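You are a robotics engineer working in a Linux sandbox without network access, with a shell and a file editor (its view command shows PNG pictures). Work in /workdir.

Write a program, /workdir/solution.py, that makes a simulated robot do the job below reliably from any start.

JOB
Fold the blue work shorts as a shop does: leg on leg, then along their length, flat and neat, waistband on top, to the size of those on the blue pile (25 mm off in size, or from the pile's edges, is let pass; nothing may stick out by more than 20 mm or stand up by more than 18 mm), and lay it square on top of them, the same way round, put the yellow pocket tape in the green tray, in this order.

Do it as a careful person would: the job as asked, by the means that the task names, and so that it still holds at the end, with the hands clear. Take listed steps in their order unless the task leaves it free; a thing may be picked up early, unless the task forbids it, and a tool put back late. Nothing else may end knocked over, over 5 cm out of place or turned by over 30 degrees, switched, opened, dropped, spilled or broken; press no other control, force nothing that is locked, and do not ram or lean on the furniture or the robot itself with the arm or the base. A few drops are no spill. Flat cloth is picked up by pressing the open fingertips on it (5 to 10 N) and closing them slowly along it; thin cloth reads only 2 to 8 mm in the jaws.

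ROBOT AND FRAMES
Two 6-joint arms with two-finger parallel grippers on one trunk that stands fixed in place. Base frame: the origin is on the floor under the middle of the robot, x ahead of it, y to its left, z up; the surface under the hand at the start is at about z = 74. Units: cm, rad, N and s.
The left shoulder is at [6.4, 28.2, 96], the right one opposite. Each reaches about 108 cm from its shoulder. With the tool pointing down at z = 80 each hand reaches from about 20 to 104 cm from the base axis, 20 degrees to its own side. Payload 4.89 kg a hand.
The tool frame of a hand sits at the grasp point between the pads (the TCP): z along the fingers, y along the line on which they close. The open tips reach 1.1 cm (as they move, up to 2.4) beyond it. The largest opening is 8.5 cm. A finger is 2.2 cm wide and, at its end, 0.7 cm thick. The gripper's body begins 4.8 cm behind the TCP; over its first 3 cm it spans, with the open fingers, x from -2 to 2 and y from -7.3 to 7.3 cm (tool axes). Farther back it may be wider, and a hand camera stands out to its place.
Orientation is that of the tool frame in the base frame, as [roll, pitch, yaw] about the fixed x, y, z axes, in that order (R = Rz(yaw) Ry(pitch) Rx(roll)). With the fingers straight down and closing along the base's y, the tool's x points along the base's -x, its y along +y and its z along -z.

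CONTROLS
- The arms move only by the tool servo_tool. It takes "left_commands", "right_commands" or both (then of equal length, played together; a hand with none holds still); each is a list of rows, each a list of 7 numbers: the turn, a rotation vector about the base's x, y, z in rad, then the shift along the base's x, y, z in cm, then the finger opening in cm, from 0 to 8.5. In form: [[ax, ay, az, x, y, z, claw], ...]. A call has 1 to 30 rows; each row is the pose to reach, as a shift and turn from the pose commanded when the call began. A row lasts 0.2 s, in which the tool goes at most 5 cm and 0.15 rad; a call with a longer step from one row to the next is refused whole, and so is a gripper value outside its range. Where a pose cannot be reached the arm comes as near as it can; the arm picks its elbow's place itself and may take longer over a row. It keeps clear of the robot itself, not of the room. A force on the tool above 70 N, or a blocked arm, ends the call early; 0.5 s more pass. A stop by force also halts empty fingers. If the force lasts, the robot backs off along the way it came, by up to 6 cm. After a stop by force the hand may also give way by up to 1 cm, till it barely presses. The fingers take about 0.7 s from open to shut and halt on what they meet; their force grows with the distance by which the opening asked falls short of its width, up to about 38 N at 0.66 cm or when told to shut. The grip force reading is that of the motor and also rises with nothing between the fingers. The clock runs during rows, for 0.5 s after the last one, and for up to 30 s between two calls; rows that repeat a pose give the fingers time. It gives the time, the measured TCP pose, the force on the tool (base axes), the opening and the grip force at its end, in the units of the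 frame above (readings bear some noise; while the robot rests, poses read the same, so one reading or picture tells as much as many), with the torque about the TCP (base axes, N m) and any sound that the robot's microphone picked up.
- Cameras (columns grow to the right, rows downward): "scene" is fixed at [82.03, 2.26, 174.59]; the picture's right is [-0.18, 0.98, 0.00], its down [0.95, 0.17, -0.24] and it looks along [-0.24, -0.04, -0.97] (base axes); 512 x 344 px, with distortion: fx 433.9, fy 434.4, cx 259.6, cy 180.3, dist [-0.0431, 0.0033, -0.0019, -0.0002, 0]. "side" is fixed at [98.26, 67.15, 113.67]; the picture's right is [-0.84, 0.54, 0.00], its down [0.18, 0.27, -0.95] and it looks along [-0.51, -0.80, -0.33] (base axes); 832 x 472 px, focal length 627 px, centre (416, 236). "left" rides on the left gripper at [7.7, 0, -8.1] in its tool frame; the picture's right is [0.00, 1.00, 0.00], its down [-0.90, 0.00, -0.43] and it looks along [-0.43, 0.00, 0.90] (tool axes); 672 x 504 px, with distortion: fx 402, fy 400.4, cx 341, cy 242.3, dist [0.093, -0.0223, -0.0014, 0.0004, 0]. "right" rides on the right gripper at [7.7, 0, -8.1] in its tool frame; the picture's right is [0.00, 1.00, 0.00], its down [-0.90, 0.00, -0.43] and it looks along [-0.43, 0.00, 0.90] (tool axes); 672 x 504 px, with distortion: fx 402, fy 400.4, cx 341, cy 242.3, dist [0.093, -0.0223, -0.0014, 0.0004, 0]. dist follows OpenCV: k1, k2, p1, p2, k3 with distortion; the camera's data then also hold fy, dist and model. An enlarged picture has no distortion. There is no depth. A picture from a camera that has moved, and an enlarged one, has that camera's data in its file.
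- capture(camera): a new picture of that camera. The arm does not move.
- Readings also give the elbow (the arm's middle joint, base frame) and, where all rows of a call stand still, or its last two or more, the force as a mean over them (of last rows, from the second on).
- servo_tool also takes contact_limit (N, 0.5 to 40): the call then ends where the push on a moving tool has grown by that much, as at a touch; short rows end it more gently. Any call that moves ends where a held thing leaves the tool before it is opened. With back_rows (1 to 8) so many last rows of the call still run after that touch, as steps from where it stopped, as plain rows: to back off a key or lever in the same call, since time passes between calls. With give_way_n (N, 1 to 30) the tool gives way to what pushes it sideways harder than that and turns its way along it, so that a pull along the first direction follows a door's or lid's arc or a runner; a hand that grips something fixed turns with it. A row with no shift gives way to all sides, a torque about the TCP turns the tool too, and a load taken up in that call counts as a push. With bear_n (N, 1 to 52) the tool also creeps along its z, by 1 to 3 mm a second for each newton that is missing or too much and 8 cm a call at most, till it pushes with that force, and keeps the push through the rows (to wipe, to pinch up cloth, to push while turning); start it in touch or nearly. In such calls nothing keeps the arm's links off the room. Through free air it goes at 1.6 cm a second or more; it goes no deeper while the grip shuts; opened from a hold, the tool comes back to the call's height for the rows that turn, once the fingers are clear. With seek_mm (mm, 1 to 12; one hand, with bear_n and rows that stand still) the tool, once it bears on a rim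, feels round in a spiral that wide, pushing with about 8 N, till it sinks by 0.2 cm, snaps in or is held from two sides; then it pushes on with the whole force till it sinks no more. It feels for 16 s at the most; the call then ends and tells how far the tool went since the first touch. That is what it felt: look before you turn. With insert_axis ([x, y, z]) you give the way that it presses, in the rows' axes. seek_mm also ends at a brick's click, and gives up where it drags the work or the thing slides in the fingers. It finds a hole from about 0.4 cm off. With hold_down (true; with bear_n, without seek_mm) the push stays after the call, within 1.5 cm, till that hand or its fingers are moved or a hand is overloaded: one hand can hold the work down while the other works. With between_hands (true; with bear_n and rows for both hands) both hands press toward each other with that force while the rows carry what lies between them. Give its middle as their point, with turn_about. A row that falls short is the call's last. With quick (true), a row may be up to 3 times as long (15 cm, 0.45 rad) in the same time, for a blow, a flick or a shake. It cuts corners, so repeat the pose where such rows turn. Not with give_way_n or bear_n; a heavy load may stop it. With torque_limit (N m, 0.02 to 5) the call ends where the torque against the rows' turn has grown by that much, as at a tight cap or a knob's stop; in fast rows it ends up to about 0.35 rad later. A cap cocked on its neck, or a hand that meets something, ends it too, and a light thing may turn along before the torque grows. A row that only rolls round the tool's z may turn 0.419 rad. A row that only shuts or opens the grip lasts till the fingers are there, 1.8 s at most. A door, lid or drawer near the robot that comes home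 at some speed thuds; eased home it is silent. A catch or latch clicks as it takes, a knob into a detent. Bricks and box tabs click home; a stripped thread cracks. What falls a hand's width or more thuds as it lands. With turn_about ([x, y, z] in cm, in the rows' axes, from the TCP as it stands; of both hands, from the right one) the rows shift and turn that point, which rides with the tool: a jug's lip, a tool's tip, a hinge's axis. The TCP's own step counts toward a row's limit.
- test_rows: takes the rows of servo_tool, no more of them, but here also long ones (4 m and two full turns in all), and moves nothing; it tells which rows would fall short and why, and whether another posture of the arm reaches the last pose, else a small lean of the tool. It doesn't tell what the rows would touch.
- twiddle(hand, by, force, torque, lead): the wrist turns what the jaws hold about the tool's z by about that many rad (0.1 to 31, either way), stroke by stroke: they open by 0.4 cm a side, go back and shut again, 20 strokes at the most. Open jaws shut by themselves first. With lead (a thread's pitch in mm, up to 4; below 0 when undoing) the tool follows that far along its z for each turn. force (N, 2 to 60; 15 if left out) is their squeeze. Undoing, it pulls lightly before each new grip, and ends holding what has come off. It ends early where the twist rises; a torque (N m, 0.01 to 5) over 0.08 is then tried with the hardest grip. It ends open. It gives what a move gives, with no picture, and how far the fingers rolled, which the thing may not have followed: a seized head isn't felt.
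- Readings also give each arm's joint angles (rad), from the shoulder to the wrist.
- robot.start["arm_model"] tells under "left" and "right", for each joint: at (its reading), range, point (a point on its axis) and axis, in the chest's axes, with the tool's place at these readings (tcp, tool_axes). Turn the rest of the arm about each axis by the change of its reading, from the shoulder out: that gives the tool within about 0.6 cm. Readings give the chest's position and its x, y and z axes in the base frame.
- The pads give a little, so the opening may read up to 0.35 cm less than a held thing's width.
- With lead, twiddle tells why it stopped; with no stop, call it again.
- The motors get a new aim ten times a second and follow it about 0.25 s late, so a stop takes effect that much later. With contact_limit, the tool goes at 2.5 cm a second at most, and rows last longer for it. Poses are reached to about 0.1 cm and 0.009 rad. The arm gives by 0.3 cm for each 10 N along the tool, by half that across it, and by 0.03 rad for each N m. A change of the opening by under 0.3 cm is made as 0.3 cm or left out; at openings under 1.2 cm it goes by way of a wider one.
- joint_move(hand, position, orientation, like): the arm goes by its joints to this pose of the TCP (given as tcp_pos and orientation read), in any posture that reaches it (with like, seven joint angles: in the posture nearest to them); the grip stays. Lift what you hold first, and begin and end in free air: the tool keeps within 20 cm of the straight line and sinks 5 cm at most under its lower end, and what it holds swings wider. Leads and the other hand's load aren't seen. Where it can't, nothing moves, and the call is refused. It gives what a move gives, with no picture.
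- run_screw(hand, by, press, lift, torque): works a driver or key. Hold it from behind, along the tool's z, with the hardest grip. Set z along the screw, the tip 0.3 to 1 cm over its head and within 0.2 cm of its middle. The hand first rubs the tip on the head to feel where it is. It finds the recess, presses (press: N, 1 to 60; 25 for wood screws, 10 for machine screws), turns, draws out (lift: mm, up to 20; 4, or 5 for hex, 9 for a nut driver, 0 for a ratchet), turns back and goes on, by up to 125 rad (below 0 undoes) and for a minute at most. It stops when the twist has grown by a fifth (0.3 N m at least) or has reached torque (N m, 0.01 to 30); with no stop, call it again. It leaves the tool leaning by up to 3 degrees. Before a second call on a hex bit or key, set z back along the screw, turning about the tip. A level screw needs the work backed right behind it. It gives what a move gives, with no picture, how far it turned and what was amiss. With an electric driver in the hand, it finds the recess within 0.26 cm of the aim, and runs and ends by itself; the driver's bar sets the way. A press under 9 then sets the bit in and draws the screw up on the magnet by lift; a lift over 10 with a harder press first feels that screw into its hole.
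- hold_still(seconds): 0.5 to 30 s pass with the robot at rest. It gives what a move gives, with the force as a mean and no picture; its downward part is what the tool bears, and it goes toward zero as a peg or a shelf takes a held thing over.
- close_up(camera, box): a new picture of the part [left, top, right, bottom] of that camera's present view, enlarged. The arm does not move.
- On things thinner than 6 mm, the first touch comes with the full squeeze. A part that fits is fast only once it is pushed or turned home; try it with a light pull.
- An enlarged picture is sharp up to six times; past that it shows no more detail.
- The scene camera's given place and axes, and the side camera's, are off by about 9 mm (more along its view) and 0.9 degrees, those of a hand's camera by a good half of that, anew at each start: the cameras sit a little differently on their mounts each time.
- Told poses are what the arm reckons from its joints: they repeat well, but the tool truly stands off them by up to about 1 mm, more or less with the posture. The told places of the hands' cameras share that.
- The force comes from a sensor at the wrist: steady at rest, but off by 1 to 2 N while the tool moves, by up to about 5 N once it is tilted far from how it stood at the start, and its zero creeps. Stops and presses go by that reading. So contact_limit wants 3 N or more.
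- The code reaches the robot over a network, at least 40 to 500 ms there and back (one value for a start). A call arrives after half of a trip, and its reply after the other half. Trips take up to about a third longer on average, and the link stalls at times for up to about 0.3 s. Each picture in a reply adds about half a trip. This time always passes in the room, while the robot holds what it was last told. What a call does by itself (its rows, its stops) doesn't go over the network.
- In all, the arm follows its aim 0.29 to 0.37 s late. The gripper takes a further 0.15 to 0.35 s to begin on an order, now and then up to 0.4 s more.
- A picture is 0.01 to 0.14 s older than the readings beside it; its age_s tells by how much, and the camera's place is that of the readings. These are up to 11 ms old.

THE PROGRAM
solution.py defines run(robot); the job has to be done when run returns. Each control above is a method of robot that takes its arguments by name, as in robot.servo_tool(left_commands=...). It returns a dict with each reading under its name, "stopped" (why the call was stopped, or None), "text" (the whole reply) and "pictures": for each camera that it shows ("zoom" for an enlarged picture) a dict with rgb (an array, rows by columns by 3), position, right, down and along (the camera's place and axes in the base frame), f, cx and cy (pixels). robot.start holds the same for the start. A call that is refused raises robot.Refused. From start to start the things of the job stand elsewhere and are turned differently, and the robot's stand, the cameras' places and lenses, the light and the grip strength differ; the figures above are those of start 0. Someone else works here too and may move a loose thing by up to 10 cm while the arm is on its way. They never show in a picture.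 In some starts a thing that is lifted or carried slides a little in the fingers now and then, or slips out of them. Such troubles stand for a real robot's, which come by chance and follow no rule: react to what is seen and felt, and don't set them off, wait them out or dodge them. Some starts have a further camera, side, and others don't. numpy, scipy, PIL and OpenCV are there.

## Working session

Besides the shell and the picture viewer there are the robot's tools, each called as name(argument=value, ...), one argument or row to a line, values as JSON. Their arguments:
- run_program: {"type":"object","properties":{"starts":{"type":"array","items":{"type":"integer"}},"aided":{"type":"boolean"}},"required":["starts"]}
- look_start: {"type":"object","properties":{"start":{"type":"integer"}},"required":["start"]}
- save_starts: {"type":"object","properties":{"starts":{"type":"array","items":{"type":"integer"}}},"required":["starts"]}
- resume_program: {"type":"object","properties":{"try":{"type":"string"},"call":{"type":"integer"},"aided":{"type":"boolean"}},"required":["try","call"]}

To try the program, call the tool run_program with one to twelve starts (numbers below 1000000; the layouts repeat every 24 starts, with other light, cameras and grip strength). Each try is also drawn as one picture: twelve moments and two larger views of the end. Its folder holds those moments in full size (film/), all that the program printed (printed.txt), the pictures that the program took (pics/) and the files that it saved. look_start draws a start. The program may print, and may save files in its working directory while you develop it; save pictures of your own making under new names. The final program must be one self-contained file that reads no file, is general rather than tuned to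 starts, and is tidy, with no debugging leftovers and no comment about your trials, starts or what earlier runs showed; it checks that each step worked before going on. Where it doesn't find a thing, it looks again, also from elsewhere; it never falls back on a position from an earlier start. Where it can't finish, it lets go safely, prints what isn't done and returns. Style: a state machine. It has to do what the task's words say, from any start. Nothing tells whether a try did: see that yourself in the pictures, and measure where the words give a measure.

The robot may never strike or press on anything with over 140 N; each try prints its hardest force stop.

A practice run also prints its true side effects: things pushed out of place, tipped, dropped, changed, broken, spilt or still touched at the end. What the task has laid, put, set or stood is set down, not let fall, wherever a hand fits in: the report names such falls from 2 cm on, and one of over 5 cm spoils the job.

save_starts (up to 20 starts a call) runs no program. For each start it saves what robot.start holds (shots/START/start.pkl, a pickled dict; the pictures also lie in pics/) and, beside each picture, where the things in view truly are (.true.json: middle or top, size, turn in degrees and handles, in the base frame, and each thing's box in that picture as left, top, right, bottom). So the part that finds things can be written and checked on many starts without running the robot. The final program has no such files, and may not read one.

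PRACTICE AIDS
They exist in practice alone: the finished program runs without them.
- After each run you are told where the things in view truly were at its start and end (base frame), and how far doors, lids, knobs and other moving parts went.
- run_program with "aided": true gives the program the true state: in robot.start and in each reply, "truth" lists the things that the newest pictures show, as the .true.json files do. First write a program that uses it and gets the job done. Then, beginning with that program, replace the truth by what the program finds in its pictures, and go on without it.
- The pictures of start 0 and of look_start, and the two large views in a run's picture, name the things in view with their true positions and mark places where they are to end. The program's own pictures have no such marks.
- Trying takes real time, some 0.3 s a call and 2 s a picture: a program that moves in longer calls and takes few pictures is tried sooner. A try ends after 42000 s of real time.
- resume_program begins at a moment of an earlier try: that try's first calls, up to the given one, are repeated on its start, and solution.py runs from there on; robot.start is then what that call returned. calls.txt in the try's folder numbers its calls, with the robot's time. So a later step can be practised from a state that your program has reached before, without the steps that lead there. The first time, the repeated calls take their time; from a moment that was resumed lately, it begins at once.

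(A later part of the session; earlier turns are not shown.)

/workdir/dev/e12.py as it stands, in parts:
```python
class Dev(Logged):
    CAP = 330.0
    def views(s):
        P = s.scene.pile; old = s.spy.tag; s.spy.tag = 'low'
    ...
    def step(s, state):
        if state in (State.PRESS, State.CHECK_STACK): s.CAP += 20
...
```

View /tmp/a.png

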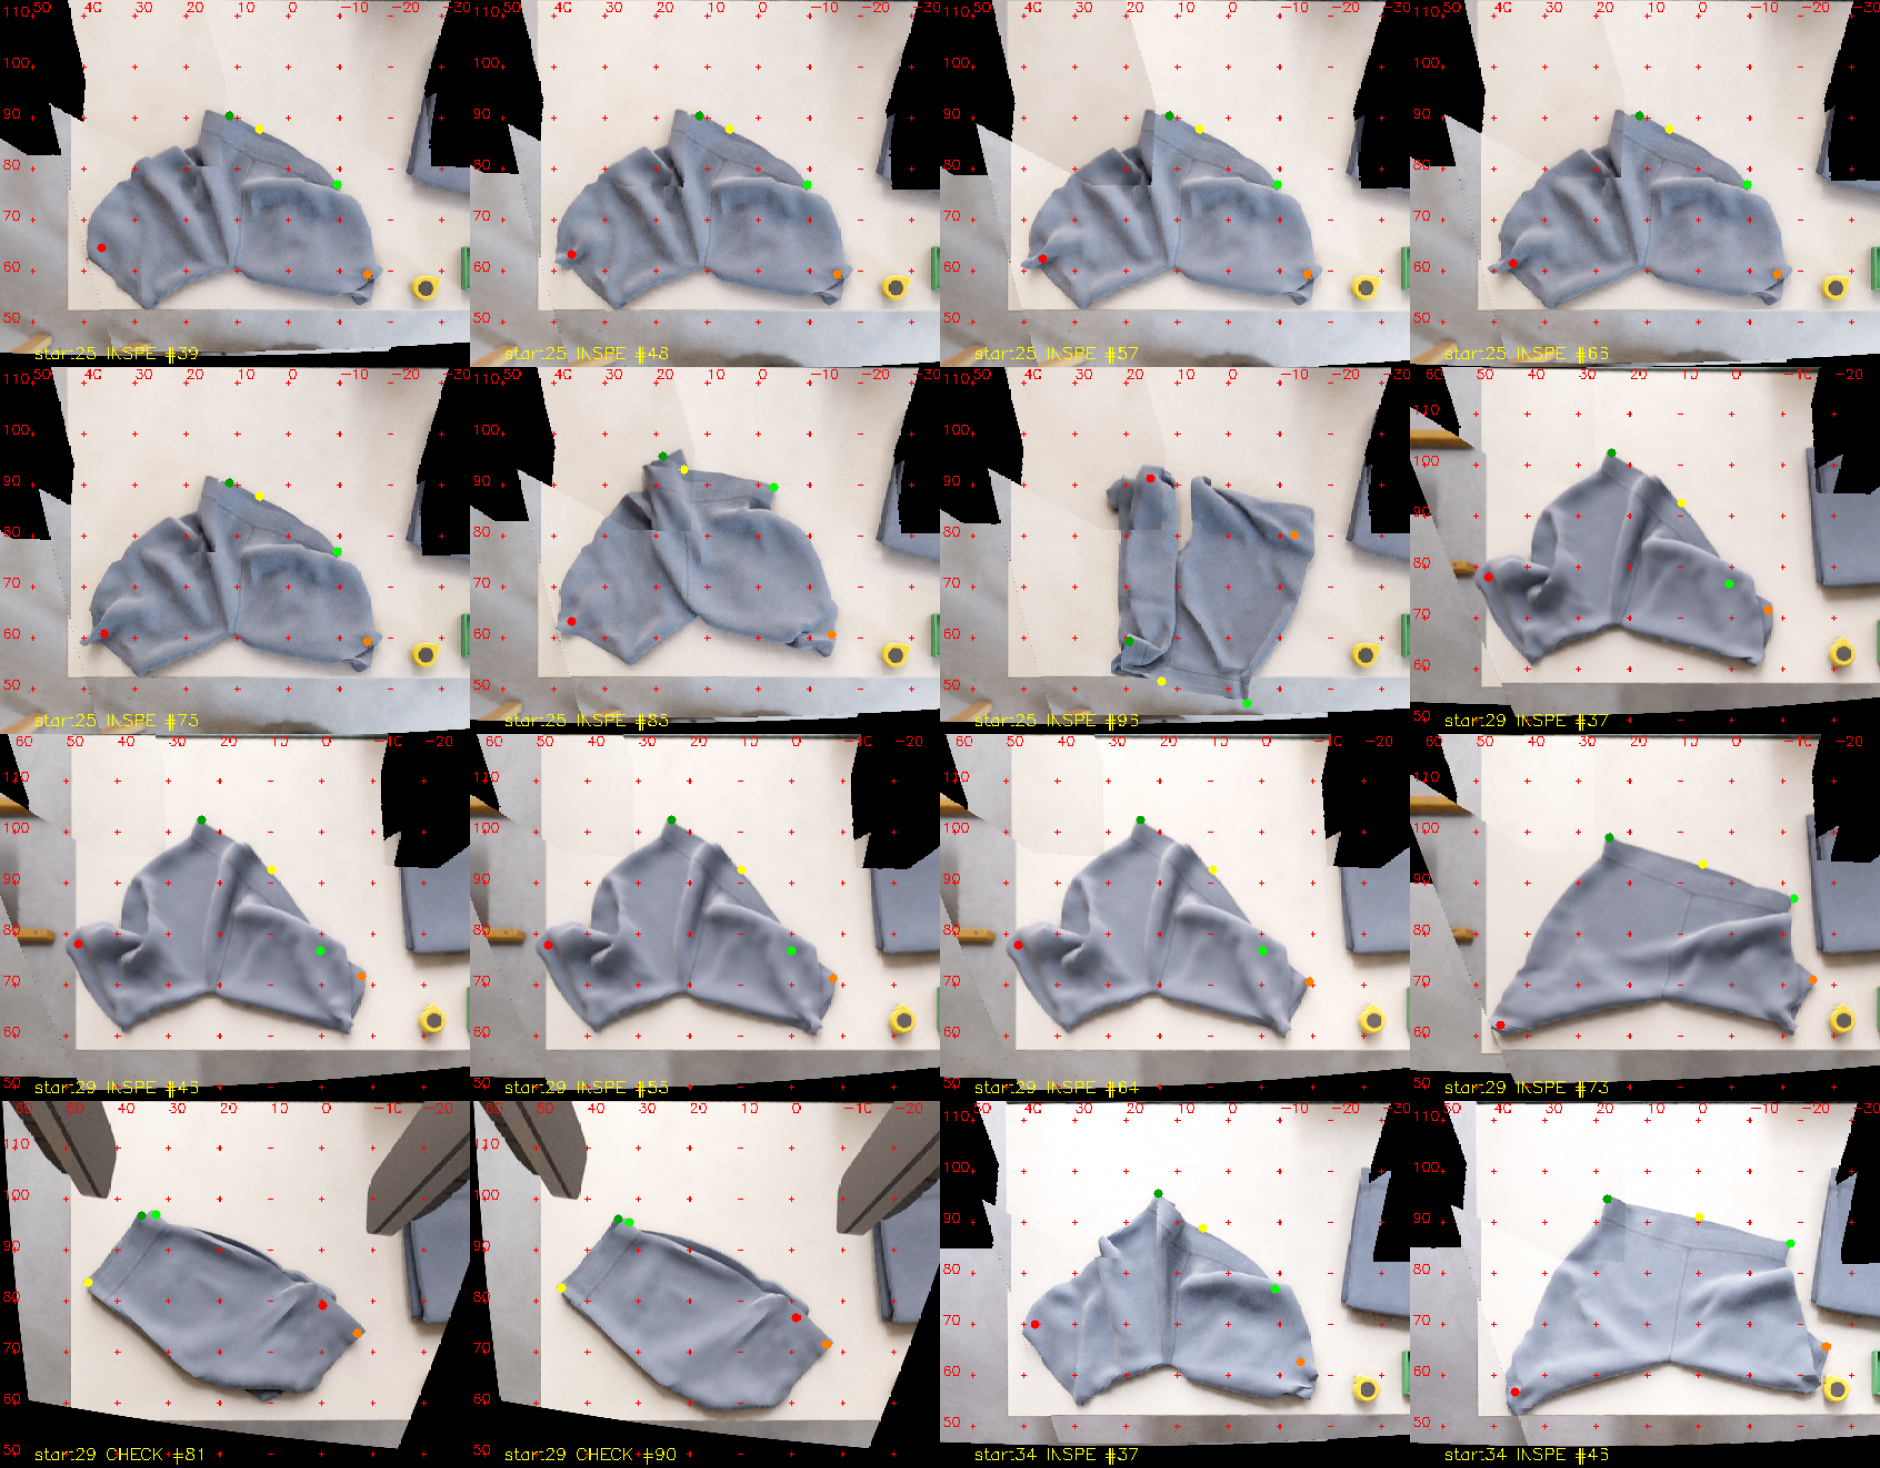

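View /tmp/b.png

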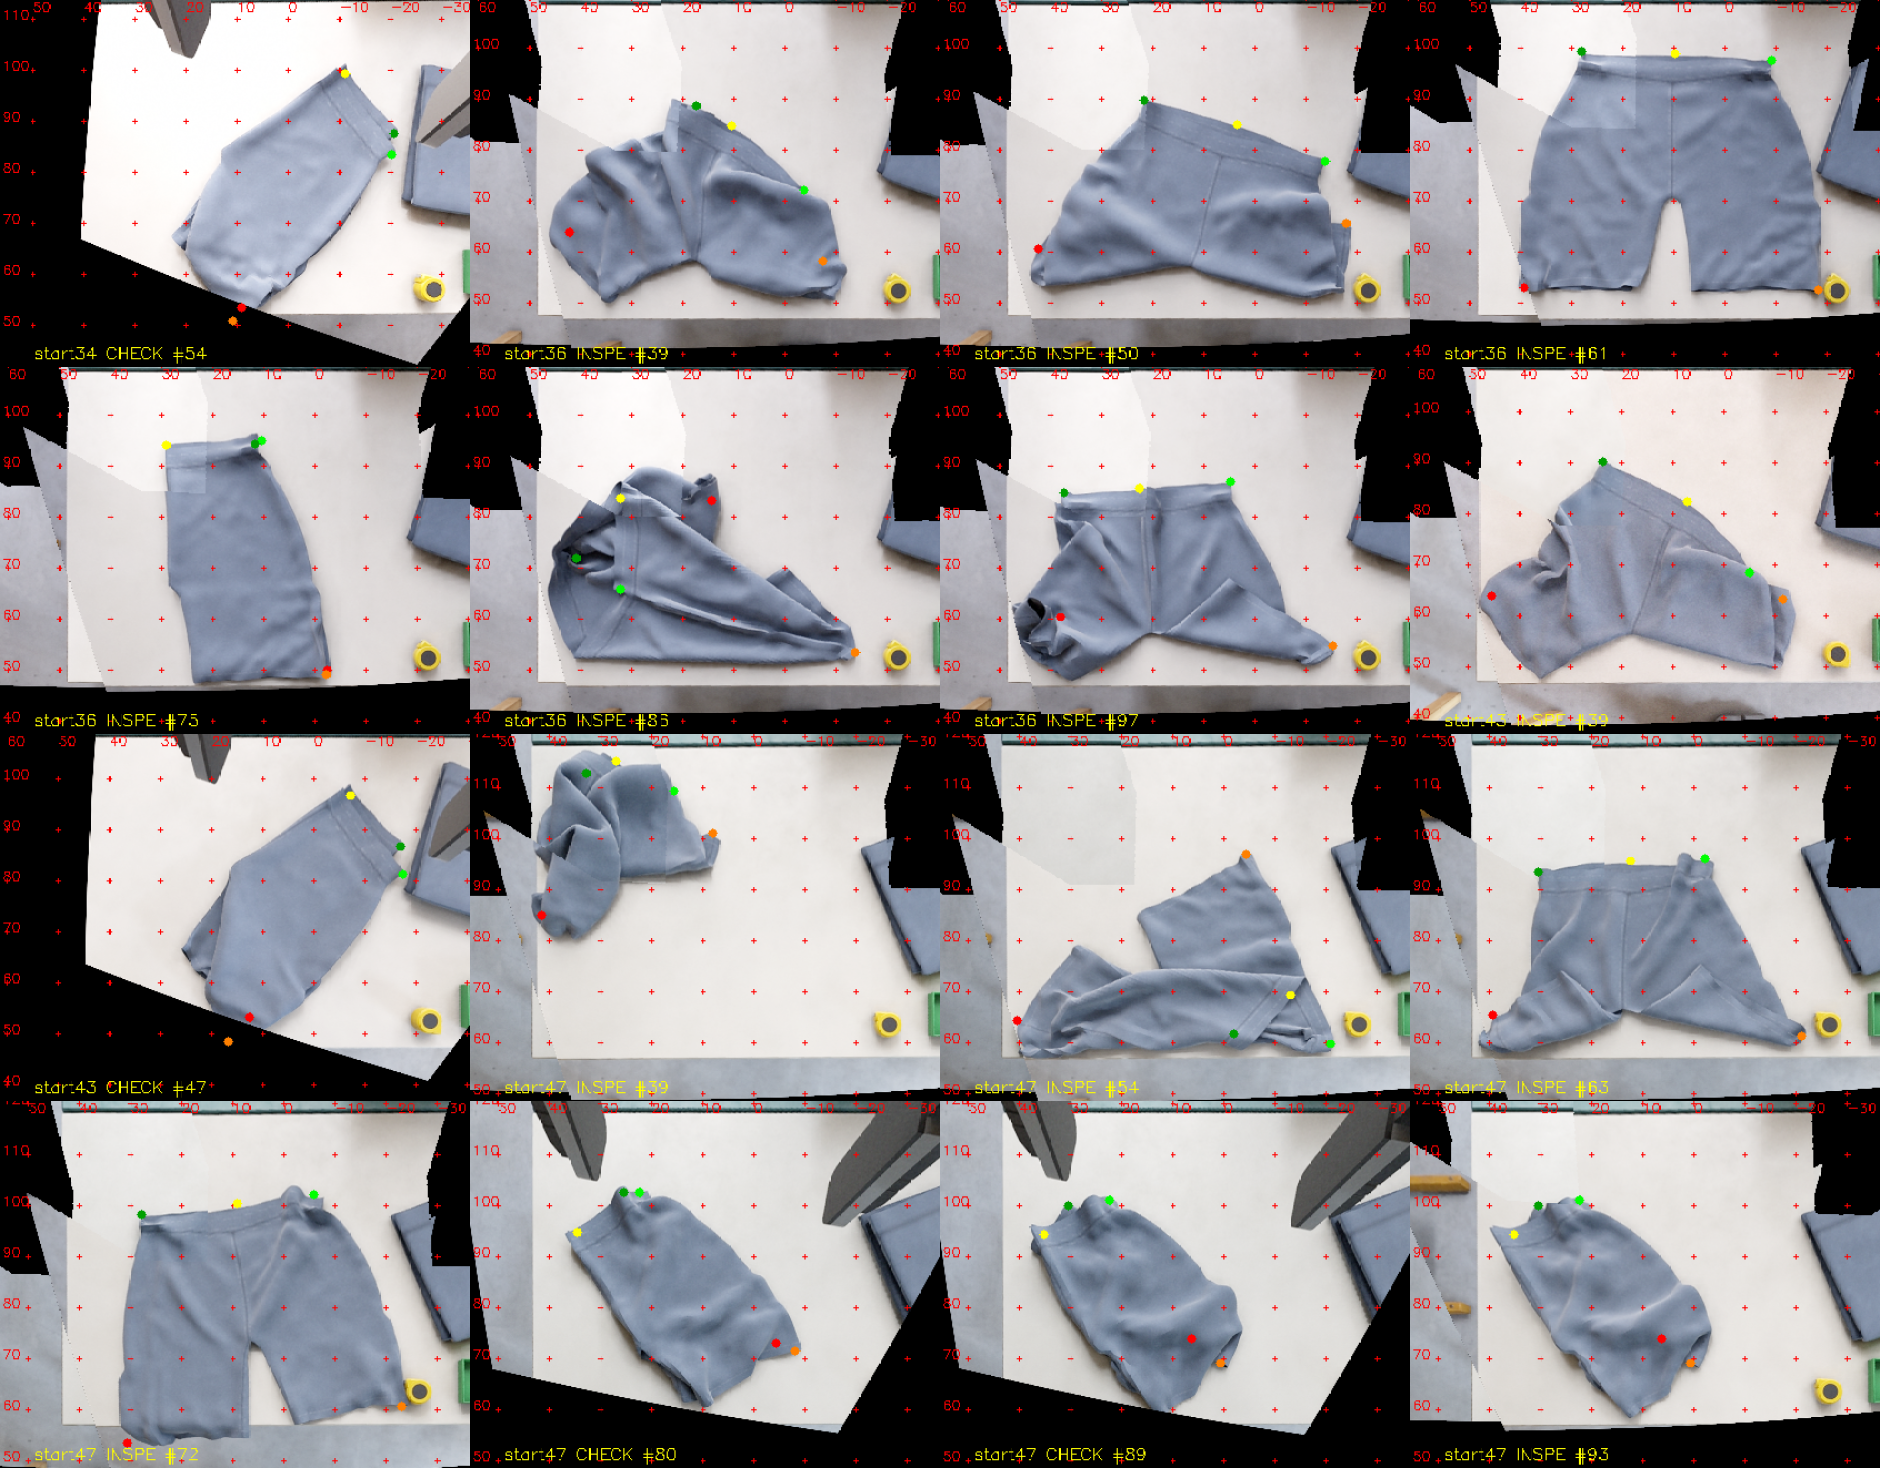

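```bash
cd /workdir; wc -l dev/core.py dev/job.py dev/dbg.py dev/e12.py; cat dev/core.py
```

```text
  731 dev/core.py
  835 dev/job.py
   84 dev/dbg.py
   15 dev/e12.py
 1665 total
"""Folds the work shorts onto their pile, then puts the pocket tape in the tray.

Lengths are in cm and angles in degrees, in the robot's base frame.
"""
from collections import Counter, namedtuple
from enum import Enum, auto
from itertools import combinations, product

import cv2
import numpy as np
from scipy.ndimage import gaussian_filter1d, map_coordinates
from scipy.optimize import least_squares
from scipy.spatial.transform import Rotation

HANDS = ("left", "right")
SIDE = {"left": 1.0, "right": -1.0}
OTHER = {"left": "right", "right": "left"}
TABLE_Z = 74.0
UP = np.array([0.0, 0.0, 1.0])
DOWN = np.diag([-1.0, 1.0, -1.0])
WIDE = 8.5
FINGERTIP = 2.4

WAIST, BAND, SEAM, RISE, HIP, LENGTH = 37.6, 4.0, 23.0, 28.7, 27.3, 46.5
HALF_SHORTS = np.array([(0.0, 0.0), (0.0, WAIST / 2), (-27.0, HIP), (-LENGTH, 29.7), (-LENGTH, 5.5), (-RISE, 0.0)])
TAPE_LABEL_Z = TABLE_Z + 2.6
TAPE_GRIP_Z = TABLE_Z + 2.5
TRAY_MIDDLE_Z = TABLE_Z + 1.2
TRAY_OUTLINE = np.array([(-7.0, -4.3), (7.0, -4.3), (7.0, 4.3), (-7.0, 4.3)])
PILE_SIZE = np.array([26.9, 30.6])
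PILE_TOP = TABLE_Z + 3.2
PILE_OUTLINE = np.array([(0.0, -0.2), (26.9, 0.0), (26.9, 19.0), (23.0, 19.0), (19.4, 21.2), (19.4, 28.8),
                         (18.0, 28.9), (17.9, 30.4), (4.0, 29.0), (0.0, 27.3)])


# ---------------------------------------------------------------- geometry

def first(items):
    """The first item that is there, or None."""
    return next((item for item in items if item is not None), None)


def unit(v):
    v = np.asarray(v, float)
    return v / max(np.linalg.norm(v), 1e-9)


def dist(a, b):
    return float(np.linalg.norm(np.asarray(a, float) - b))


def mix(a, b, share):
    return a + share * (b - a)


def heading(v):
    return float(np.degrees(np.arctan2(v[1], v[0])))


def direction(degrees):
    return np.array([np.cos(np.radians(degrees)), np.sin(np.radians(degrees))])


def left_of(v):
    return np.array([-v[1], v[0]])


def wrap(degrees, period=360.0):
    return (degrees + period / 2) % period - period / 2


def at(xy, z):
    return np.array([xy[0], xy[1], z], float)


def turn(axis, degrees):
    return Rotation.from_rotvec(unit(axis) * np.radians(degrees)).as_matrix()


def tool(yaw, tilt=0.0, towards=None):
    """Fingers down and turned by yaw, then their tips swung by tilt towards a heading."""
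    axis = at(-left_of(direction(yaw if towards is None else towards)), 0.0)
    return turn(axis, tilt) @ turn(UP, yaw) @ DOWN


def finger_reach(opening):
    """How far the fingertips stand beyond the TCP."""
    return FINGERTIP - 0.017 * opening ** 2


class Arm:
    """Closed-form reach and link positions of one arm."""

    OFFSET, UPPER, FORE, WRIST, TOOL = 13.3, 42.5, 39.2, 10.0, 24.2

    def __init__(self, start, hand):
        self.side = SIDE[hand]
        self.base = np.add(start["arm_model"][hand]["point"][0], start["chest position"])

    def azimuth(self, pos):
        d = np.asarray(pos[:2], float) - self.base[:2]
        return heading(d) + self.side * np.degrees(np.arcsin(self.OFFSET / max(np.linalg.norm(d), 14.0)))

    def wrist(self, pos, rot):
        centre = pos - self.TOOL * rot[:, 2]
        normal = at(left_of(direction(self.azimuth(centre))), 0.0)
        axis = unit(np.cross(rot[:, 2], normal))
        return centre, normal, axis, centre - self.WRIST * axis + self.side * self.OFFSET * normal

    def roll(self, pose):
        """How far the last joint is turned from the middle of its range."""
        axis = self.wrist(pose.pos, pose.rot)[2]
        return heading((-axis @ pose.rot[:, 0], axis @ pose.rot[:, 1]))

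    def reaches(self, pos, rot, spare=1.5):
        _, normal, axis, wrist = self.wrist(pos, rot)
        return (17.0 < dist(wrist, self.base) < self.UPPER + self.FORE - spare
                and abs(normal @ rot[:, 2]) < 0.9 and axis @ rot[:, 0] < 0.9)

    def leaning_path(self, tips, rot, spare=1.5):
        """Poses with the shut fingertips at the tips, all swung out or in from rot as little as the reach asks."""
        axis = at(-left_of(direction(self.azimuth(tips[-1]))), 0.0)
        for tilt in sorted(np.arange(-50.0, 100.0, 2.5), key=abs):
            leaned = turn(axis, tilt) @ rot
            if leaned[2, 2] < 0.2 and all(self.reaches(tip - FINGERTIP * leaned[:, 2], leaned, spare) for tip in tips[::-1]):
                return [Pose(tip - FINGERTIP * leaned[:, 2], leaned) for tip in tips]
        return None

    def leaning(self, tip, rot):
        return first(self.leaning_path([tip], rot) or [])

    def spheres(self, pos, rot):
        """Centres and radii of balls that cover the arm and its hand."""
        centre, normal, axis, wrist = self.wrist(pos, rot)
        line, span = unit(wrist - self.base), dist(wrist, self.base)
        along = (self.UPPER ** 2 - self.FORE ** 2 + span ** 2) / (2 * span)
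        elbow = self.base + along * line + np.sqrt(max(self.UPPER ** 2 - along ** 2, 0)) * np.cross(line, normal)
        inward = -self.side * self.OFFSET * normal
        links = [(self.base + inward, elbow + inward, 7.5), (elbow + inward, elbow, 7.5), (elbow, wrist, 6.5),
                 (wrist, wrist + inward, 6.5), (wrist + inward - 3 * axis, centre, 6.5),
                 (centre - 3 * rot[:, 2], pos - 12 * rot[:, 2], 6.0),
                 (pos + rot @ [0, -5, -7], pos + rot @ [0, 5, -7], 4.0),
                 (pos + rot @ [0, -4, -1], pos + rot @ [0, 4, -1], 3.0),
                 (pos + rot @ [4, 0, -12], pos + rot @ [8, 0, -9], 4.0)]
        parts = [np.linspace([*a, r], [*b, r], int(dist(a, b) / 3) + 2) for a, b, r in links]
        return np.vstack(parts)


# ---------------------------------------------------------------- motion

class Trouble(Exception):
    """A step did not go as planned; the state machine decides how to go on."""


class Pose(namedtuple("Pose", "pos rot grip", defaults=(None, None, None))):

    @property
    def tip(self):
        return self.pos + FINGERTIP * self.rot[:, 2]


class Move:
    """Rows of 0.2 s for one or both hands, put together leg by leg and then played."""

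    def __init__(self, body):
        self.body = body
        self.rows = [dict(body.aim)]
        self.hands = set()

    def end(self, hand):
        return self.rows[-1][hand]

    def to(self, goals, step=4.5, rows=1, smooth=False):
        """A straight leg to the goals; what a goal leaves out stays as it is."""
        legs = {}
        for hand, goal in goals.items():
            start = self.end(hand)
            shift = np.zeros(3) if goal.pos is None else goal.pos - start.pos
            spin = np.zeros(3) if goal.rot is None else Rotation.from_matrix(goal.rot @ start.rot.T).as_rotvec()
            legs[hand] = start, shift, spin, 0.0 if goal.grip is None else goal.grip - start.grip
            rows = max(rows, np.linalg.norm(shift) / step, np.linalg.norm(spin) / (0.03 * max(step, 4.5)))
        count = int(np.ceil(rows * (1.5 if smooth else 1.0) - 1e-6))
        for s in np.arange(1, count + 1) / count:
            s = s * s * (3 - 2 * s) if smooth else s
            self.rows.append({**self.rows[-1], **{
                hand: Pose(start.pos + s * shift, Rotation.from_rotvec(s * spin).as_matrix() @ start.rot, start.grip + s * widen)
                for hand, (start, shift, spin, widen) in legs.items()}})
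        self.hands.update(goals)
        return self

    def shift(self, hands, by, grip=None, **pace):
        return self.to({h: Pose(self.end(h).pos + by, None, grip) for h in hands}, **pace)

    def wait(self, hands, rows, grip=None):
        """Stays in place but for a hair's breadth, as rows that stand still would each wait for the fingers."""
        for row in range(rows):
            self.to({h: Pose(self.end(h).pos + (0.05 * (-1) ** row, 0.0, 0.0), None,
                             None if grip is None else mix(self.end(h).grip, grip, 1 / (rows - row))) for h in hands})
        return self

    def run(self, **options):
        stopped = self.play(**options)
        if stopped:
            raise Trouble(stopped)

    def play(self, **options):
        """Returns why the robot stopped early, or None."""
        body, todo = self.body, self.rows[1:]
        while todo:
            rows = {h: np.array([self.command(body.aim[h], row[h]) for row in todo[:30]]) for h in self.hands}
            turned = np.max([np.linalg.norm(r[:, :3], axis=1) for r in rows.values()], axis=0)
            count = max(int(np.cumprod(turned < 2.0).sum()), 1)
            steps = np.vstack([np.diff(r[:count], axis=0, prepend=0.0) for r in rows.values()])
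            quick = np.linalg.norm(steps[:, 3:6], axis=1).max() > 4.98 or np.linalg.norm(steps[:, :3], axis=1).max() > 0.149
            commands = {h + "_commands": np.round(r[:count], 4).tolist() for h, r in rows.items()}
            body.state = body.robot.servo_tool(**commands, **options, **({"quick": True} if quick else {}))
            last, todo = todo[count - 1], todo[count:]
            for hand in self.hands:
                body.aim[hand] = Pose(body.pos(hand), body.rot(hand), last[hand].grip)
            if body.state["stopped"]:
                return body.state["stopped"]
            if any(dist(body.pos(h), last[h].pos) > 2.5 or dist(body.rot(h), last[h].rot) > 0.12 for h in self.hands):
                return "an arm fell short"
        return None

    @staticmethod
    def command(base, pose):
        return [*Rotation.from_matrix(pose.rot @ base.rot.T).as_rotvec(), *(pose.pos - base.pos), np.clip(pose.grip, 0.0, WIDE)]


class Body:
    """The robot's two hands: where they are, and what they see."""

    CAMERA = np.array([7.7, 0.0, -8.1])
    SIGHT = 21.0

    def __init__(self, robot):
        self.robot = robot
        self.state = robot.start
        self.arm = {h: Arm(robot.start, h) for h in HANDS}
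        self.mounting = {}
        self.aim = {h: Pose(self.pos(h), self.rot(h), WIDE if self.opening(h) > 1.6 else 0.0) for h in HANDS}

    def pos(self, hand):
        return np.array(self.state[hand + "_tcp_pos"], float)

    def rot(self, hand):
        return Rotation.from_euler("xyz", self.state[hand + "_orientation"]).as_matrix()

    def opening(self, hand):
        return self.state[hand + "_opening"]

    def move(self):
        return Move(self)

    def gap(self, poses):
        """The least distance between the two arms."""
        a, b = (self.arm[h].spheres(poses[h].pos, poses[h].rot) for h in HANDS)
        return float((np.linalg.norm(a[:, None, :3] - b[:, :3], axis=2) - a[:, None, 3] - b[:, 3]).min())

    def viewpoint(self, hand, target, distance, yaw=None, least=0.0):
        """The most upright pose from which the camera sees a place on the table clear of the fingers."""
        arm = self.arm[hand]
        azimuth = arm.azimuth(target)
        side = at(left_of(direction(azimuth if yaw is None else yaw)), 0.0)
        for slant in np.radians(np.arange(least, 70.0, 4.0)):
            sight = at(np.sin(slant) * direction(azimuth), -np.cos(slant))
            y = unit(side - (side @ sight) * sight)
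            z = turn(y, self.SIGHT) @ sight
            rot = np.column_stack([np.cross(y, z), y, z])
            pos = at(target, TABLE_Z) - distance * sight - rot @ self.CAMERA
            if arm.reaches(pos, rot):
                return Pose(pos, rot, WIDE)
        raise Trouble("no view of that place")

    def capture(self, camera):
        """A picture, with the parts that the robot itself hides marked."""
        pic = remounted(self.robot.capture(camera=camera)["pictures"][camera], self.mounting.get(camera, np.zeros(6)))
        hidden = robot_mask(pic, camera, {h: (self.arm[h], self.pos(h), self.rot(h), self.opening(h)) for h in HANDS})
        return {**pic, "camera": camera, "hidden": hidden}


# ---------------------------------------------------------------- pictures

def camera_axes(pic):
    return np.array([pic["right"], pic["down"], pic["along"]], float).T


def remounted(pic, error):
    """The picture with its camera shifted and turned by the error, in the camera's own axes."""
    axes = camera_axes(pic)
    right, down, along = (axes @ Rotation.from_rotvec(error[3:], degrees=True).as_matrix()).T
    return {**pic, "position": pic["position"] + axes @ error[:3], "right": right, "down": down, "along": along}


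def mounting_error(sightings):
    """The camera's error that makes its sightings of one mark agree, and the worst miss that is left."""
    def misses(x):
        found = []
        for pic, point in sightings:
            moved = remounted(pic, x[:6])
            ray = camera_axes(moved) @ camera_axes(pic).T @ (point - pic["position"])
            found.append((moved["position"] + ray * (point[2] - moved["position"][2]) / ray[2])[:2] - x[6:])
        return np.ravel(found)

    fit = least_squares(lambda x: np.r_[misses(x) / 0.15, x[:6] / 0.5], np.r_[np.zeros(6), sightings[-1][1][:2]]).x
    return fit[:6], np.abs(misses(fit)).max()


def project(pic, points):
    d = np.asarray(points, np.float32) - np.float32(pic["position"])
    depth = d @ np.float32(pic["along"])
    safe = np.maximum(depth, 0.5)
    x, y = d @ np.float32(pic["right"]) / safe, d @ np.float32(pic["down"]) / safe
    k1, k2, p1, p2, _ = pic.get("dist", np.zeros(5))
    r2 = np.minimum(x * x + y * y, 1.5)
    gain = 1 + r2 * (k1 + r2 * k2)
    u = pic["cx"] + pic["f"] * (x * gain + 2 * p1 * x * y + p2 * (r2 + 2 * x * x))
    v = pic["cy"] + pic.get("fy", pic["f"]) * (y * gain + 2 * p2 * x * y + p1 * (r2 + 2 * y * y))
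    return np.stack([u, v], -1).astype(np.float32), depth


def robot_mask(pic, camera, hands):
    mask = np.zeros(pic["rgb"].shape[:2], np.uint8)
    for hand, (arm, pos, rot, opening) in hands.items():
        if hand == camera:
            for side in (-1, 1):
                inner, end = opening / 2 - 0.5, finger_reach(opening) + 0.3
                finger = [(x, side * y, z) for x in (-1.65, 1.65) for y, z in
                          ((inner, end), (inner + 2.0, end), (inner + 4.1, -3.5), (inner - 0.6, -5.0), (inner + 4.1, -5.0))]
                pixels, _ = project(pic, pos + np.array(finger) @ rot.T)
                cv2.fillConvexPoly(mask, cv2.convexHull(pixels.astype(np.int32)), 1)
        else:
            balls = arm.spheres(pos, rot)
            for pixel, depth, radius in zip(*project(pic, balls[:, :3]), balls[:, 3]):
                if depth > 8.0:
                    cv2.circle(mask, (int(pixel[0]), int(pixel[1])), int(1.15 * pic["f"] * radius / depth), 1, -1)
    return mask.astype(bool)


class Grid:
    """Square cells over the table's plane: columns run along x, rows along y."""

    CELL = 0.25
    ORIGIN = np.array([5.0, -80.0])
    SHAPE = (660, 540)
    XY = ORIGIN + CELL * np.dstack(np.meshgrid(np.arange(SHAPE[1]), np.arange(SHAPE[0])))

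    @classmethod
    def cells(cls, xy):
        return np.round((np.asarray(xy) - cls.ORIGIN) / cls.CELL).astype(np.int32)
< truncated lines 358-433 >
... < 0.72 * self.blue + 0.08))

    def yellow(self):
        return self.seen & (self.blue < -0.55) & (self.green < 0.1) & (self.green > -0.4) & (self.light > -0.9)

    def tray(self):
        return self.seen & (self.green > 0.4) & (self.green - self.blue > 0.3)


def cloth_in(views):
    """Cells that some view shows as cloth and none as bare table."""
    return np.any([v.cloth() for v in views], axis=0) & ~np.any([v.table() for v in views], axis=0)


def best_span(values):
    """First and last index of the run with the largest sum."""
    total = np.r_[0.0, np.cumsum(values)]
    last = int(np.argmax(total - np.minimum.accumulate(total)))
    return int(np.argmin(total[:last + 1])), last


def best_path(gain, bend):
    """For each row the column of the path that gathers the most gain, where a step sideways costs bend."""
    total, steps = gain[0], []
    for row in gain[1:]:
        ways = np.array([np.r_[-np.inf, total[:-1]] - bend, total, np.r_[total[1:], -np.inf] - bend])
        total = ways.max(0) + row
        steps.append(ways.argmax(0) - 1)
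    path = [int(total.argmax())]
    for step in steps[::-1]:
        path.insert(0, path[0] + step[path[0]])
    return np.arange(len(gain)), np.array(path)


class Table:
    """The rectangle of the table top; inward points from its near edge to its far edge."""

    def __init__(self, views):
        votes = np.zeros(Grid.SHAPE, np.float32)
        for v in views:
            plain = v.table()
            votes += np.where(plain, np.clip(1.4 + 5 * v.light, -0.3, 1), np.where(v.cloth() | v.tray(), -0.05, -1.0)) * v.seen
        votes = np.clip(votes, -1, 1) - 0.02
        parts = Grid.blobs(Grid.morph(votes > 0.5, cv2.MORPH_OPEN, 1.5), 1500.0)
        if not parts:
            raise Trouble("the table is not in view")
        (cx, cy), (w, h), angle = cv2.minAreaRect(Grid.outline(parts[0]).astype(np.float32))
        angle += 90.0 if w > h else 0.0
        angle += 180.0 if direction(angle) @ (cx, cy) < 0 else 0.0
        fits = [self.fit(votes, np.array([cx, cy]), angle + change) for change in np.arange(-6.0, 6.1, 0.5)]
        _, self.yaw, self.middle, self.half = max(fits, key=lambda f: f[0])
        self.yaw = wrap(self.yaw)
        self.inward = direction(self.yaw)
        self.across = left_of(self.inward)
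        self.mask = self.clearance(Grid.XY) > 0.0

    @staticmethod
    def fit(votes, middle, yaw):
        steps = np.arange(-80.0, 80.0, 0.5)
        axes = np.array([direction(yaw), left_of(direction(yaw))])
        cut = Grid.read(votes, middle + steps[:, None, None] * axes[0] + steps[None, :, None] * axes[1])
        rows, cols = (130, 190), (90, 230)
        for _ in range(3):
            rows = best_span(cut[:, cols[0]:cols[1]].sum(1))
            cols = best_span(cut[rows[0]:rows[1]].sum(0))
        spans = np.array([rows, cols]) * 0.5 - 80.25
        return cut[rows[0]:rows[1], cols[0]:cols[1]].sum(), yaw, middle + spans.mean(1) @ axes, np.diff(spans)[:, 0] / 2

    def clearance(self, xy):
        """How far a point lies inside the nearest edge."""
        d = np.asarray(xy) - self.middle
        return np.minimum(self.half[0] - np.abs(d @ self.inward), self.half[1] - np.abs(d @ self.across))


def inward_at(mask, point, radius=5.0):
    inside = Grid.XY[mask]
    return unit(inside[np.linalg.norm(inside - point, axis=1) < radius].mean(0) - point)


def corners(mask, radius=4.0):
    """Convex corners of an outline, the sharpest first, as (tip, inward direction, opening angle)."""
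    size = 2 * int(radius / Grid.CELL) + 1
    disc = cv2.getStructuringElement(cv2.MORPH_ELLIPSE, (size, size)).astype(np.float32)
    line = Grid.outline(mask)
    angle = 360.0 * Grid.read(cv2.filter2D(mask.astype(np.float32), -1, disc / disc.sum()), line)
    found = []
    for k in np.argsort(angle):
        if angle[k] > 150.0:
            break
        if all(dist(line[k], tip) > 1.5 * radius for tip, _, _ in found):
            found.append((line[k], inward_at(mask, line[k]), float(angle[k])))
    return found


class Frame:
    """Axes of a thing on the table: a runs along its length, b to the right of that."""

    def __init__(self, origin, yaw):
        self.origin, self.yaw = np.asarray(origin, float), yaw
        self.a = direction(yaw)
        self.b = -left_of(self.a)

    def place(self, ab):
        return self.origin + np.asarray(ab, float) @ np.array([self.a, self.b])

    def local(self, xy):
        return (np.asarray(xy) - self.origin) @ np.array([self.a, self.b]).T

    def moved(self, ab):
        return Frame(self.place(ab), self.yaw)

    def along(self, points, weights=None):
        """The frame shifted sideways and turned so that its a axis runs through the points."""
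        slope, offset = np.polyfit(*self.local(points).T, 1, w=weights)
        return Frame(self.place((0.0, offset)), self.yaw - np.degrees(np.arctan(slope)))


def patch(a_range, b_range, count=8):
    return np.array([(a, b) for a in np.linspace(*a_range, count) for b in np.linspace(*b_range, count)])


def line_between(start, end, spacing=0.5):
    return np.linspace(start, end, int(dist(start, end) / spacing) + 2)


def along_outline(polygon, spacing=1.0):
    return np.vstack([line_between(p, q, spacing)[:-1] for p, q in zip(polygon, np.roll(polygon, -1, axis=0))])


def whole_part(view, mask, table, least, most):
    """The largest part of the mask on the table, if its area is right and all of it is in the picture."""
    parts = Grid.blobs(Grid.morph(mask & (table.clearance(Grid.XY) > -1.0), cv2.MORPH_CLOSE, 0.5), least)
    return next((part for part in parts if Grid.area(part) < most and view.seen[Grid.morph(part, cv2.MORPH_DILATE, 0.5)].all()), None)


def find_tape(pic, table):
    view = TopView(pic, TAPE_LABEL_Z, table.mask)
    part = whole_part(view, view.yellow(), table, 8.0, 50.0)
    if part is None:
        return None
    label = part & (view.light < -0.7) & (view.blue > -0.3)
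    return Frame(Grid.XY[label if Grid.area(label) > 2.0 else part].mean(0), table.yaw)


def find_tray(pic, table):
    view = TopView(pic, TRAY_MIDDLE_Z, table.mask)
    part = whole_part(view, view.tray(), table, 70.0, 250.0)
    if part is None:
        return None
    middle, (w, h), angle = cv2.minAreaRect(Grid.outline(part).astype(np.float32))
    return Frame(middle, angle + (90.0 if h > w else 0.0))


def find_pile(pics, table):
    """The pile's frame, from the corner where its fold meets its straight side."""
    views = [TopView(pic, PILE_TOP - 0.6, table.mask) for pic in pics]
    cloth = Grid.morph(cloth_in(views) & (table.clearance(Grid.XY) > -2.0), cv2.MORPH_CLOSE, 0.5)
    votes = (cloth.astype(np.float32) - (np.any([v.table() for v in views], axis=0) & ~cloth))[::4, ::4]
    middle, best = PILE_SIZE / 2, (-np.inf,)
    for yaw in range(0, 360, 6):
        shape = np.round(Frame((25, 25), yaw).place(PILE_OUTLINE - middle) * 16).astype(np.int32)
        inside = cv2.fillPoly(np.zeros((51, 51), np.uint8), [shape], 1, shift=4)
        ring = cv2.dilate(inside, np.ones((5, 5), np.uint8)) - inside
        score = cv2.filter2D(votes, -1, (inside / inside.sum() - ring / ring.sum()).astype(np.float32) / 2)
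        cell = np.unravel_index(np.argmax(score), score.shape)
        best = max(best, (score[cell], yaw, *Grid.XY[::4, ::4][cell]))
    if best[0] < 0.7:
        return None
    outside, rim = Grid.outside(cloth), along_outline(PILE_OUTLINE) - middle
    start = np.array(best[1:])
    fit = least_squares(lambda p: outside(Frame(p[1:] + start[1:] - 10.0, p[0] + start[0] - 10.0).place(rim)), [10.0] * 3,
                        loss="cauchy", f_scale=0.5, diff_step=0.01).x + start - 10.0
    return Frame(fit[1:], wrap(fit[0])).moved(-middle)


def stack_fault(pic, pile, table):
    """What is amiss with the shorts on the pile, or None."""
    view = TopView(pic, PILE_TOP + 0.8, table.mask)
    shape = Grid.fill(pile.place(PILE_OUTLINE))
    cloth = Grid.morph(view.cloth() & (table.clearance(Grid.XY) > 1.5), cv2.MORPH_OPEN, 0.5)
    stack = first(part for part in Grid.blobs(cloth, 300.0) if (part & shape).any())
    if stack is None:
        raise Trouble("the pile is not in view")
    if np.max(np.abs(pile.local(Grid.XY[stack]) - PILE_SIZE / 2) - PILE_SIZE / 2) > 2.3 or Grid.depth(~shape)[stack].max() > 3.5:
        return "the shorts stick out over the pile"
    grey = Grid.sample(view.grey, pile.place(np.dstack(np.meshgrid(np.arange(3.25, 25.3, 0.25), np.arange(2.5, 15.6, 0.5)))))
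    ridge = np.clip(grey[:, 3:-3] - np.maximum(grey[:, :-6], grey[:, 6:]), -0.05, 0.2)
    return "a fold runs across the top of the shorts" if ridge[best_path(ridge, 0.004)].mean() > 0.07 else None


Waist = namedtuple("Waist", "seam grips")


class Shorts:
    """The shorts as they lie on the table, seen from above."""

    def __init__(self, views, mask):
        self.views, self.mask = views, mask
        self.outside = Grid.outside(mask)
        self.middle = Grid.XY[mask].mean(0)
        self.area = Grid.area(mask)
        self.seen = np.any([view.seen for view in views], axis=0)

    def all_in_view(self, table):
        rim = Grid.morph(self.mask, cv2.MORPH_DILATE, 1.0) & ~self.mask & table.mask
        return bool(rim.any() and self.seen[rim].mean() > 0.95)

    def edge(self, start, way, most):
        """How far one goes from start before leaving the cloth."""
        steps = np.arange(0.0, most, 0.1)
        inside = self.outside(start + steps[:, None] * way) < 0.0
        return most if inside.all() else float(steps[np.argmin(inside)])

    def trace(self, course, stray):
        """Follows a stitched line that keeps within stray of the course; gives its points and how plain each is."""
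        along = np.gradient(course, axis=0)
        across = along[:, ::-1] * (-1.0, 1.0) / np.maximum(np.linalg.norm(along, axis=1, keepdims=True), 1e-9)
        strip = course[:, None] + np.arange(-stray - 0.5, stray + 0.51, 0.25)[:, None] * across[:, None]
        gain = 0.0
        for view in self.views:
            grey = Grid.sample(view.grey, strip)
            valley = np.minimum(grey[:, :-4], grey[:, 4:]) - grey[:, 2:-2]
            faint = np.maximum(grey[:, :-4], grey[:, 4:]) - grey[:, 2:-2] < 0.2
            gain = np.maximum(gain, np.clip((valley - 0.008) / 0.018, 0.0, 1.4) * faint * Grid.read(view.seen, strip[:, 2:-2]))
        gain *= self.outside(strip[:, 2:-2]) < -0.9
        path = best_path(gain, 0.3)
        return strip[:, 2:-2][path], np.minimum(gain[path], 1.0)

    def waist(self):
        """The waistband, if its line and the centre seam that meets it are in view."""
        core = Grid.depth(self.mask) > BAND + 0.4
        if Grid.area(core) < 100.0:
            return None
        course = gaussian_filter1d(Grid.outline(core), 6.0, axis=0, mode="wrap")[::2]
        points, plain = self.trace(np.vstack([course, course[:70]]), 2.0)
        for _ in range(4):
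            begin, end = best_span(plain - 0.6)
            if end - begin < 20:
                return None
            band = points[begin:end]
            plain[np.isin(np.arange(len(plain)) % len(course), np.arange(begin, end) % len(course))] = 0.0
            frame = Frame(band[len(band) // 2], heading(band[-4] - band[3]) + 90.0)
            if self.outside(frame.place((3.0, 0.0))) < self.outside(frame.place((-3.0, 0.0))):
                frame = Frame(frame.origin, frame.yaw + 180.0)
            seam, sure = self.trace(line_between(*frame.place([(-3.0, 0.0), (-17.0, 0.0)])), dist(band[0], band[-1]) / 2 + 4.0)
            if sure.mean() > 0.7:
                frame = frame.along(seam, sure)
                frame = frame.moved((frame.local(band[np.argmin(np.abs(frame.local(band)[:, 1]))])[0], 0.0))
                halves = [self.band_half(frame, side) for side in (-1.0, 1.0)]
                if all(halves) and dist(halves[0][0], halves[1][0]) > 19.0:
                    return Waist(self.seam(frame), halves)
        return None

    def band_half(self, frame, side):
        """A place on the band's line, well to one side of the seam, and the way to the band's edge there."""
        points, plain = self.trace(line_between(frame.origin, frame.place((0.0, side * WAIST / 2))), 6.0)
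        last = int(np.argmax(np.cumsum(plain - 0.45)))
        if last < 14 or abs(frame.local(points[2])[0]) > 1.5:
            return None
        way = unit(points[last - 2] - points[max(last - 18, 0)])
        outward = side * left_of(way)
        start = points[last - 6]
        run = self.edge(start + 1.2 * outward, way, 10.0)
        length = dist(start, frame.origin) + run
        length = length if length < WAIST / 2 + 2.0 else min(dist(points[last], frame.origin) + 0.7, WAIST / 2)
        if length > 15.5:
            return start + (length - dist(start, frame.origin) - 2.2) * way, outward
        return points[int(np.clip(4.0 * length - 42.0, 6, last - 4))], outward

    def seam(self, frame):
        """Places to pinch at the waist's and the crotch's end of the centre seam, if all of it lies open."""
        points, plain = self.trace(line_between(*frame.place([(-1.0, 0.0), (2.0 - SEAM, 0.0)])), 3.0)
        if plain.mean() < 0.6 or plain[-12:].mean() < 0.4:
            return None
        top = frame.along(points[:14], plain[:14] + 0.01)
        end = frame.along(points[-14:], plain[-14:] + 0.01).moved((4.0 - SEAM, 0.0))
        to_crotch = self.edge(end.origin, -end.a, 10.0)
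        if not 1.5 < to_crotch < 7.5:
            return None
        return top.place((2.6, self.off_centre(top))), end.place((2.4 - min(to_crotch, 3.5), 0.0))

    def off_centre(self, top):
        """How far the middle between the waist's corners lies to the right of the upper panel's seam."""
        line = top.local(Grid.outline(self.mask))
        left, right = (side * line[np.argmax(line @ (1.0, 0.7 * side)), 1] for side in (-1.0, 1.0))
        half = max(left + right, WAIST - 1.0) / 2
        return float(np.clip(max(right - half, 0.0) - max(left - half, 0.0), -1.5, 1.5))

    def doubled(self, guess):
        """The frame at the waist's end of the fold of shorts that lie leg on leg."""
        frame = guess
        for _ in range(2):
            starts = frame.place([(a, 10.0) for a in np.arange(-26.0, -3.9, 1.0)])
            frame = frame.along([start - self.edge(start, -frame.b, 16.0) * frame.b for start in starts])
        ahead = np.median([self.edge(frame.place((-10.0, b)), frame.a, 18.0) for b in np.arange(2.0, 14.0)])
        return frame.moved((ahead - 10.0, 0.0))

    def covers(self, polygon, table, margin):
        """The share of a shape, but for a margin and what lies off the table, that is cloth."""
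        core = (Grid.depth(Grid.fill(polygon)) > margin) & (table.clearance(Grid.XY) > 2.0) & self.seen
        return float(self.mask[core].mean()) if core.any() else 0.0

    def beyond(self, polygon):
        """How far the cloth sticks out of a shape."""
        return float(Grid.depth(~Grid.fill(polygon))[self.mask].max())
```

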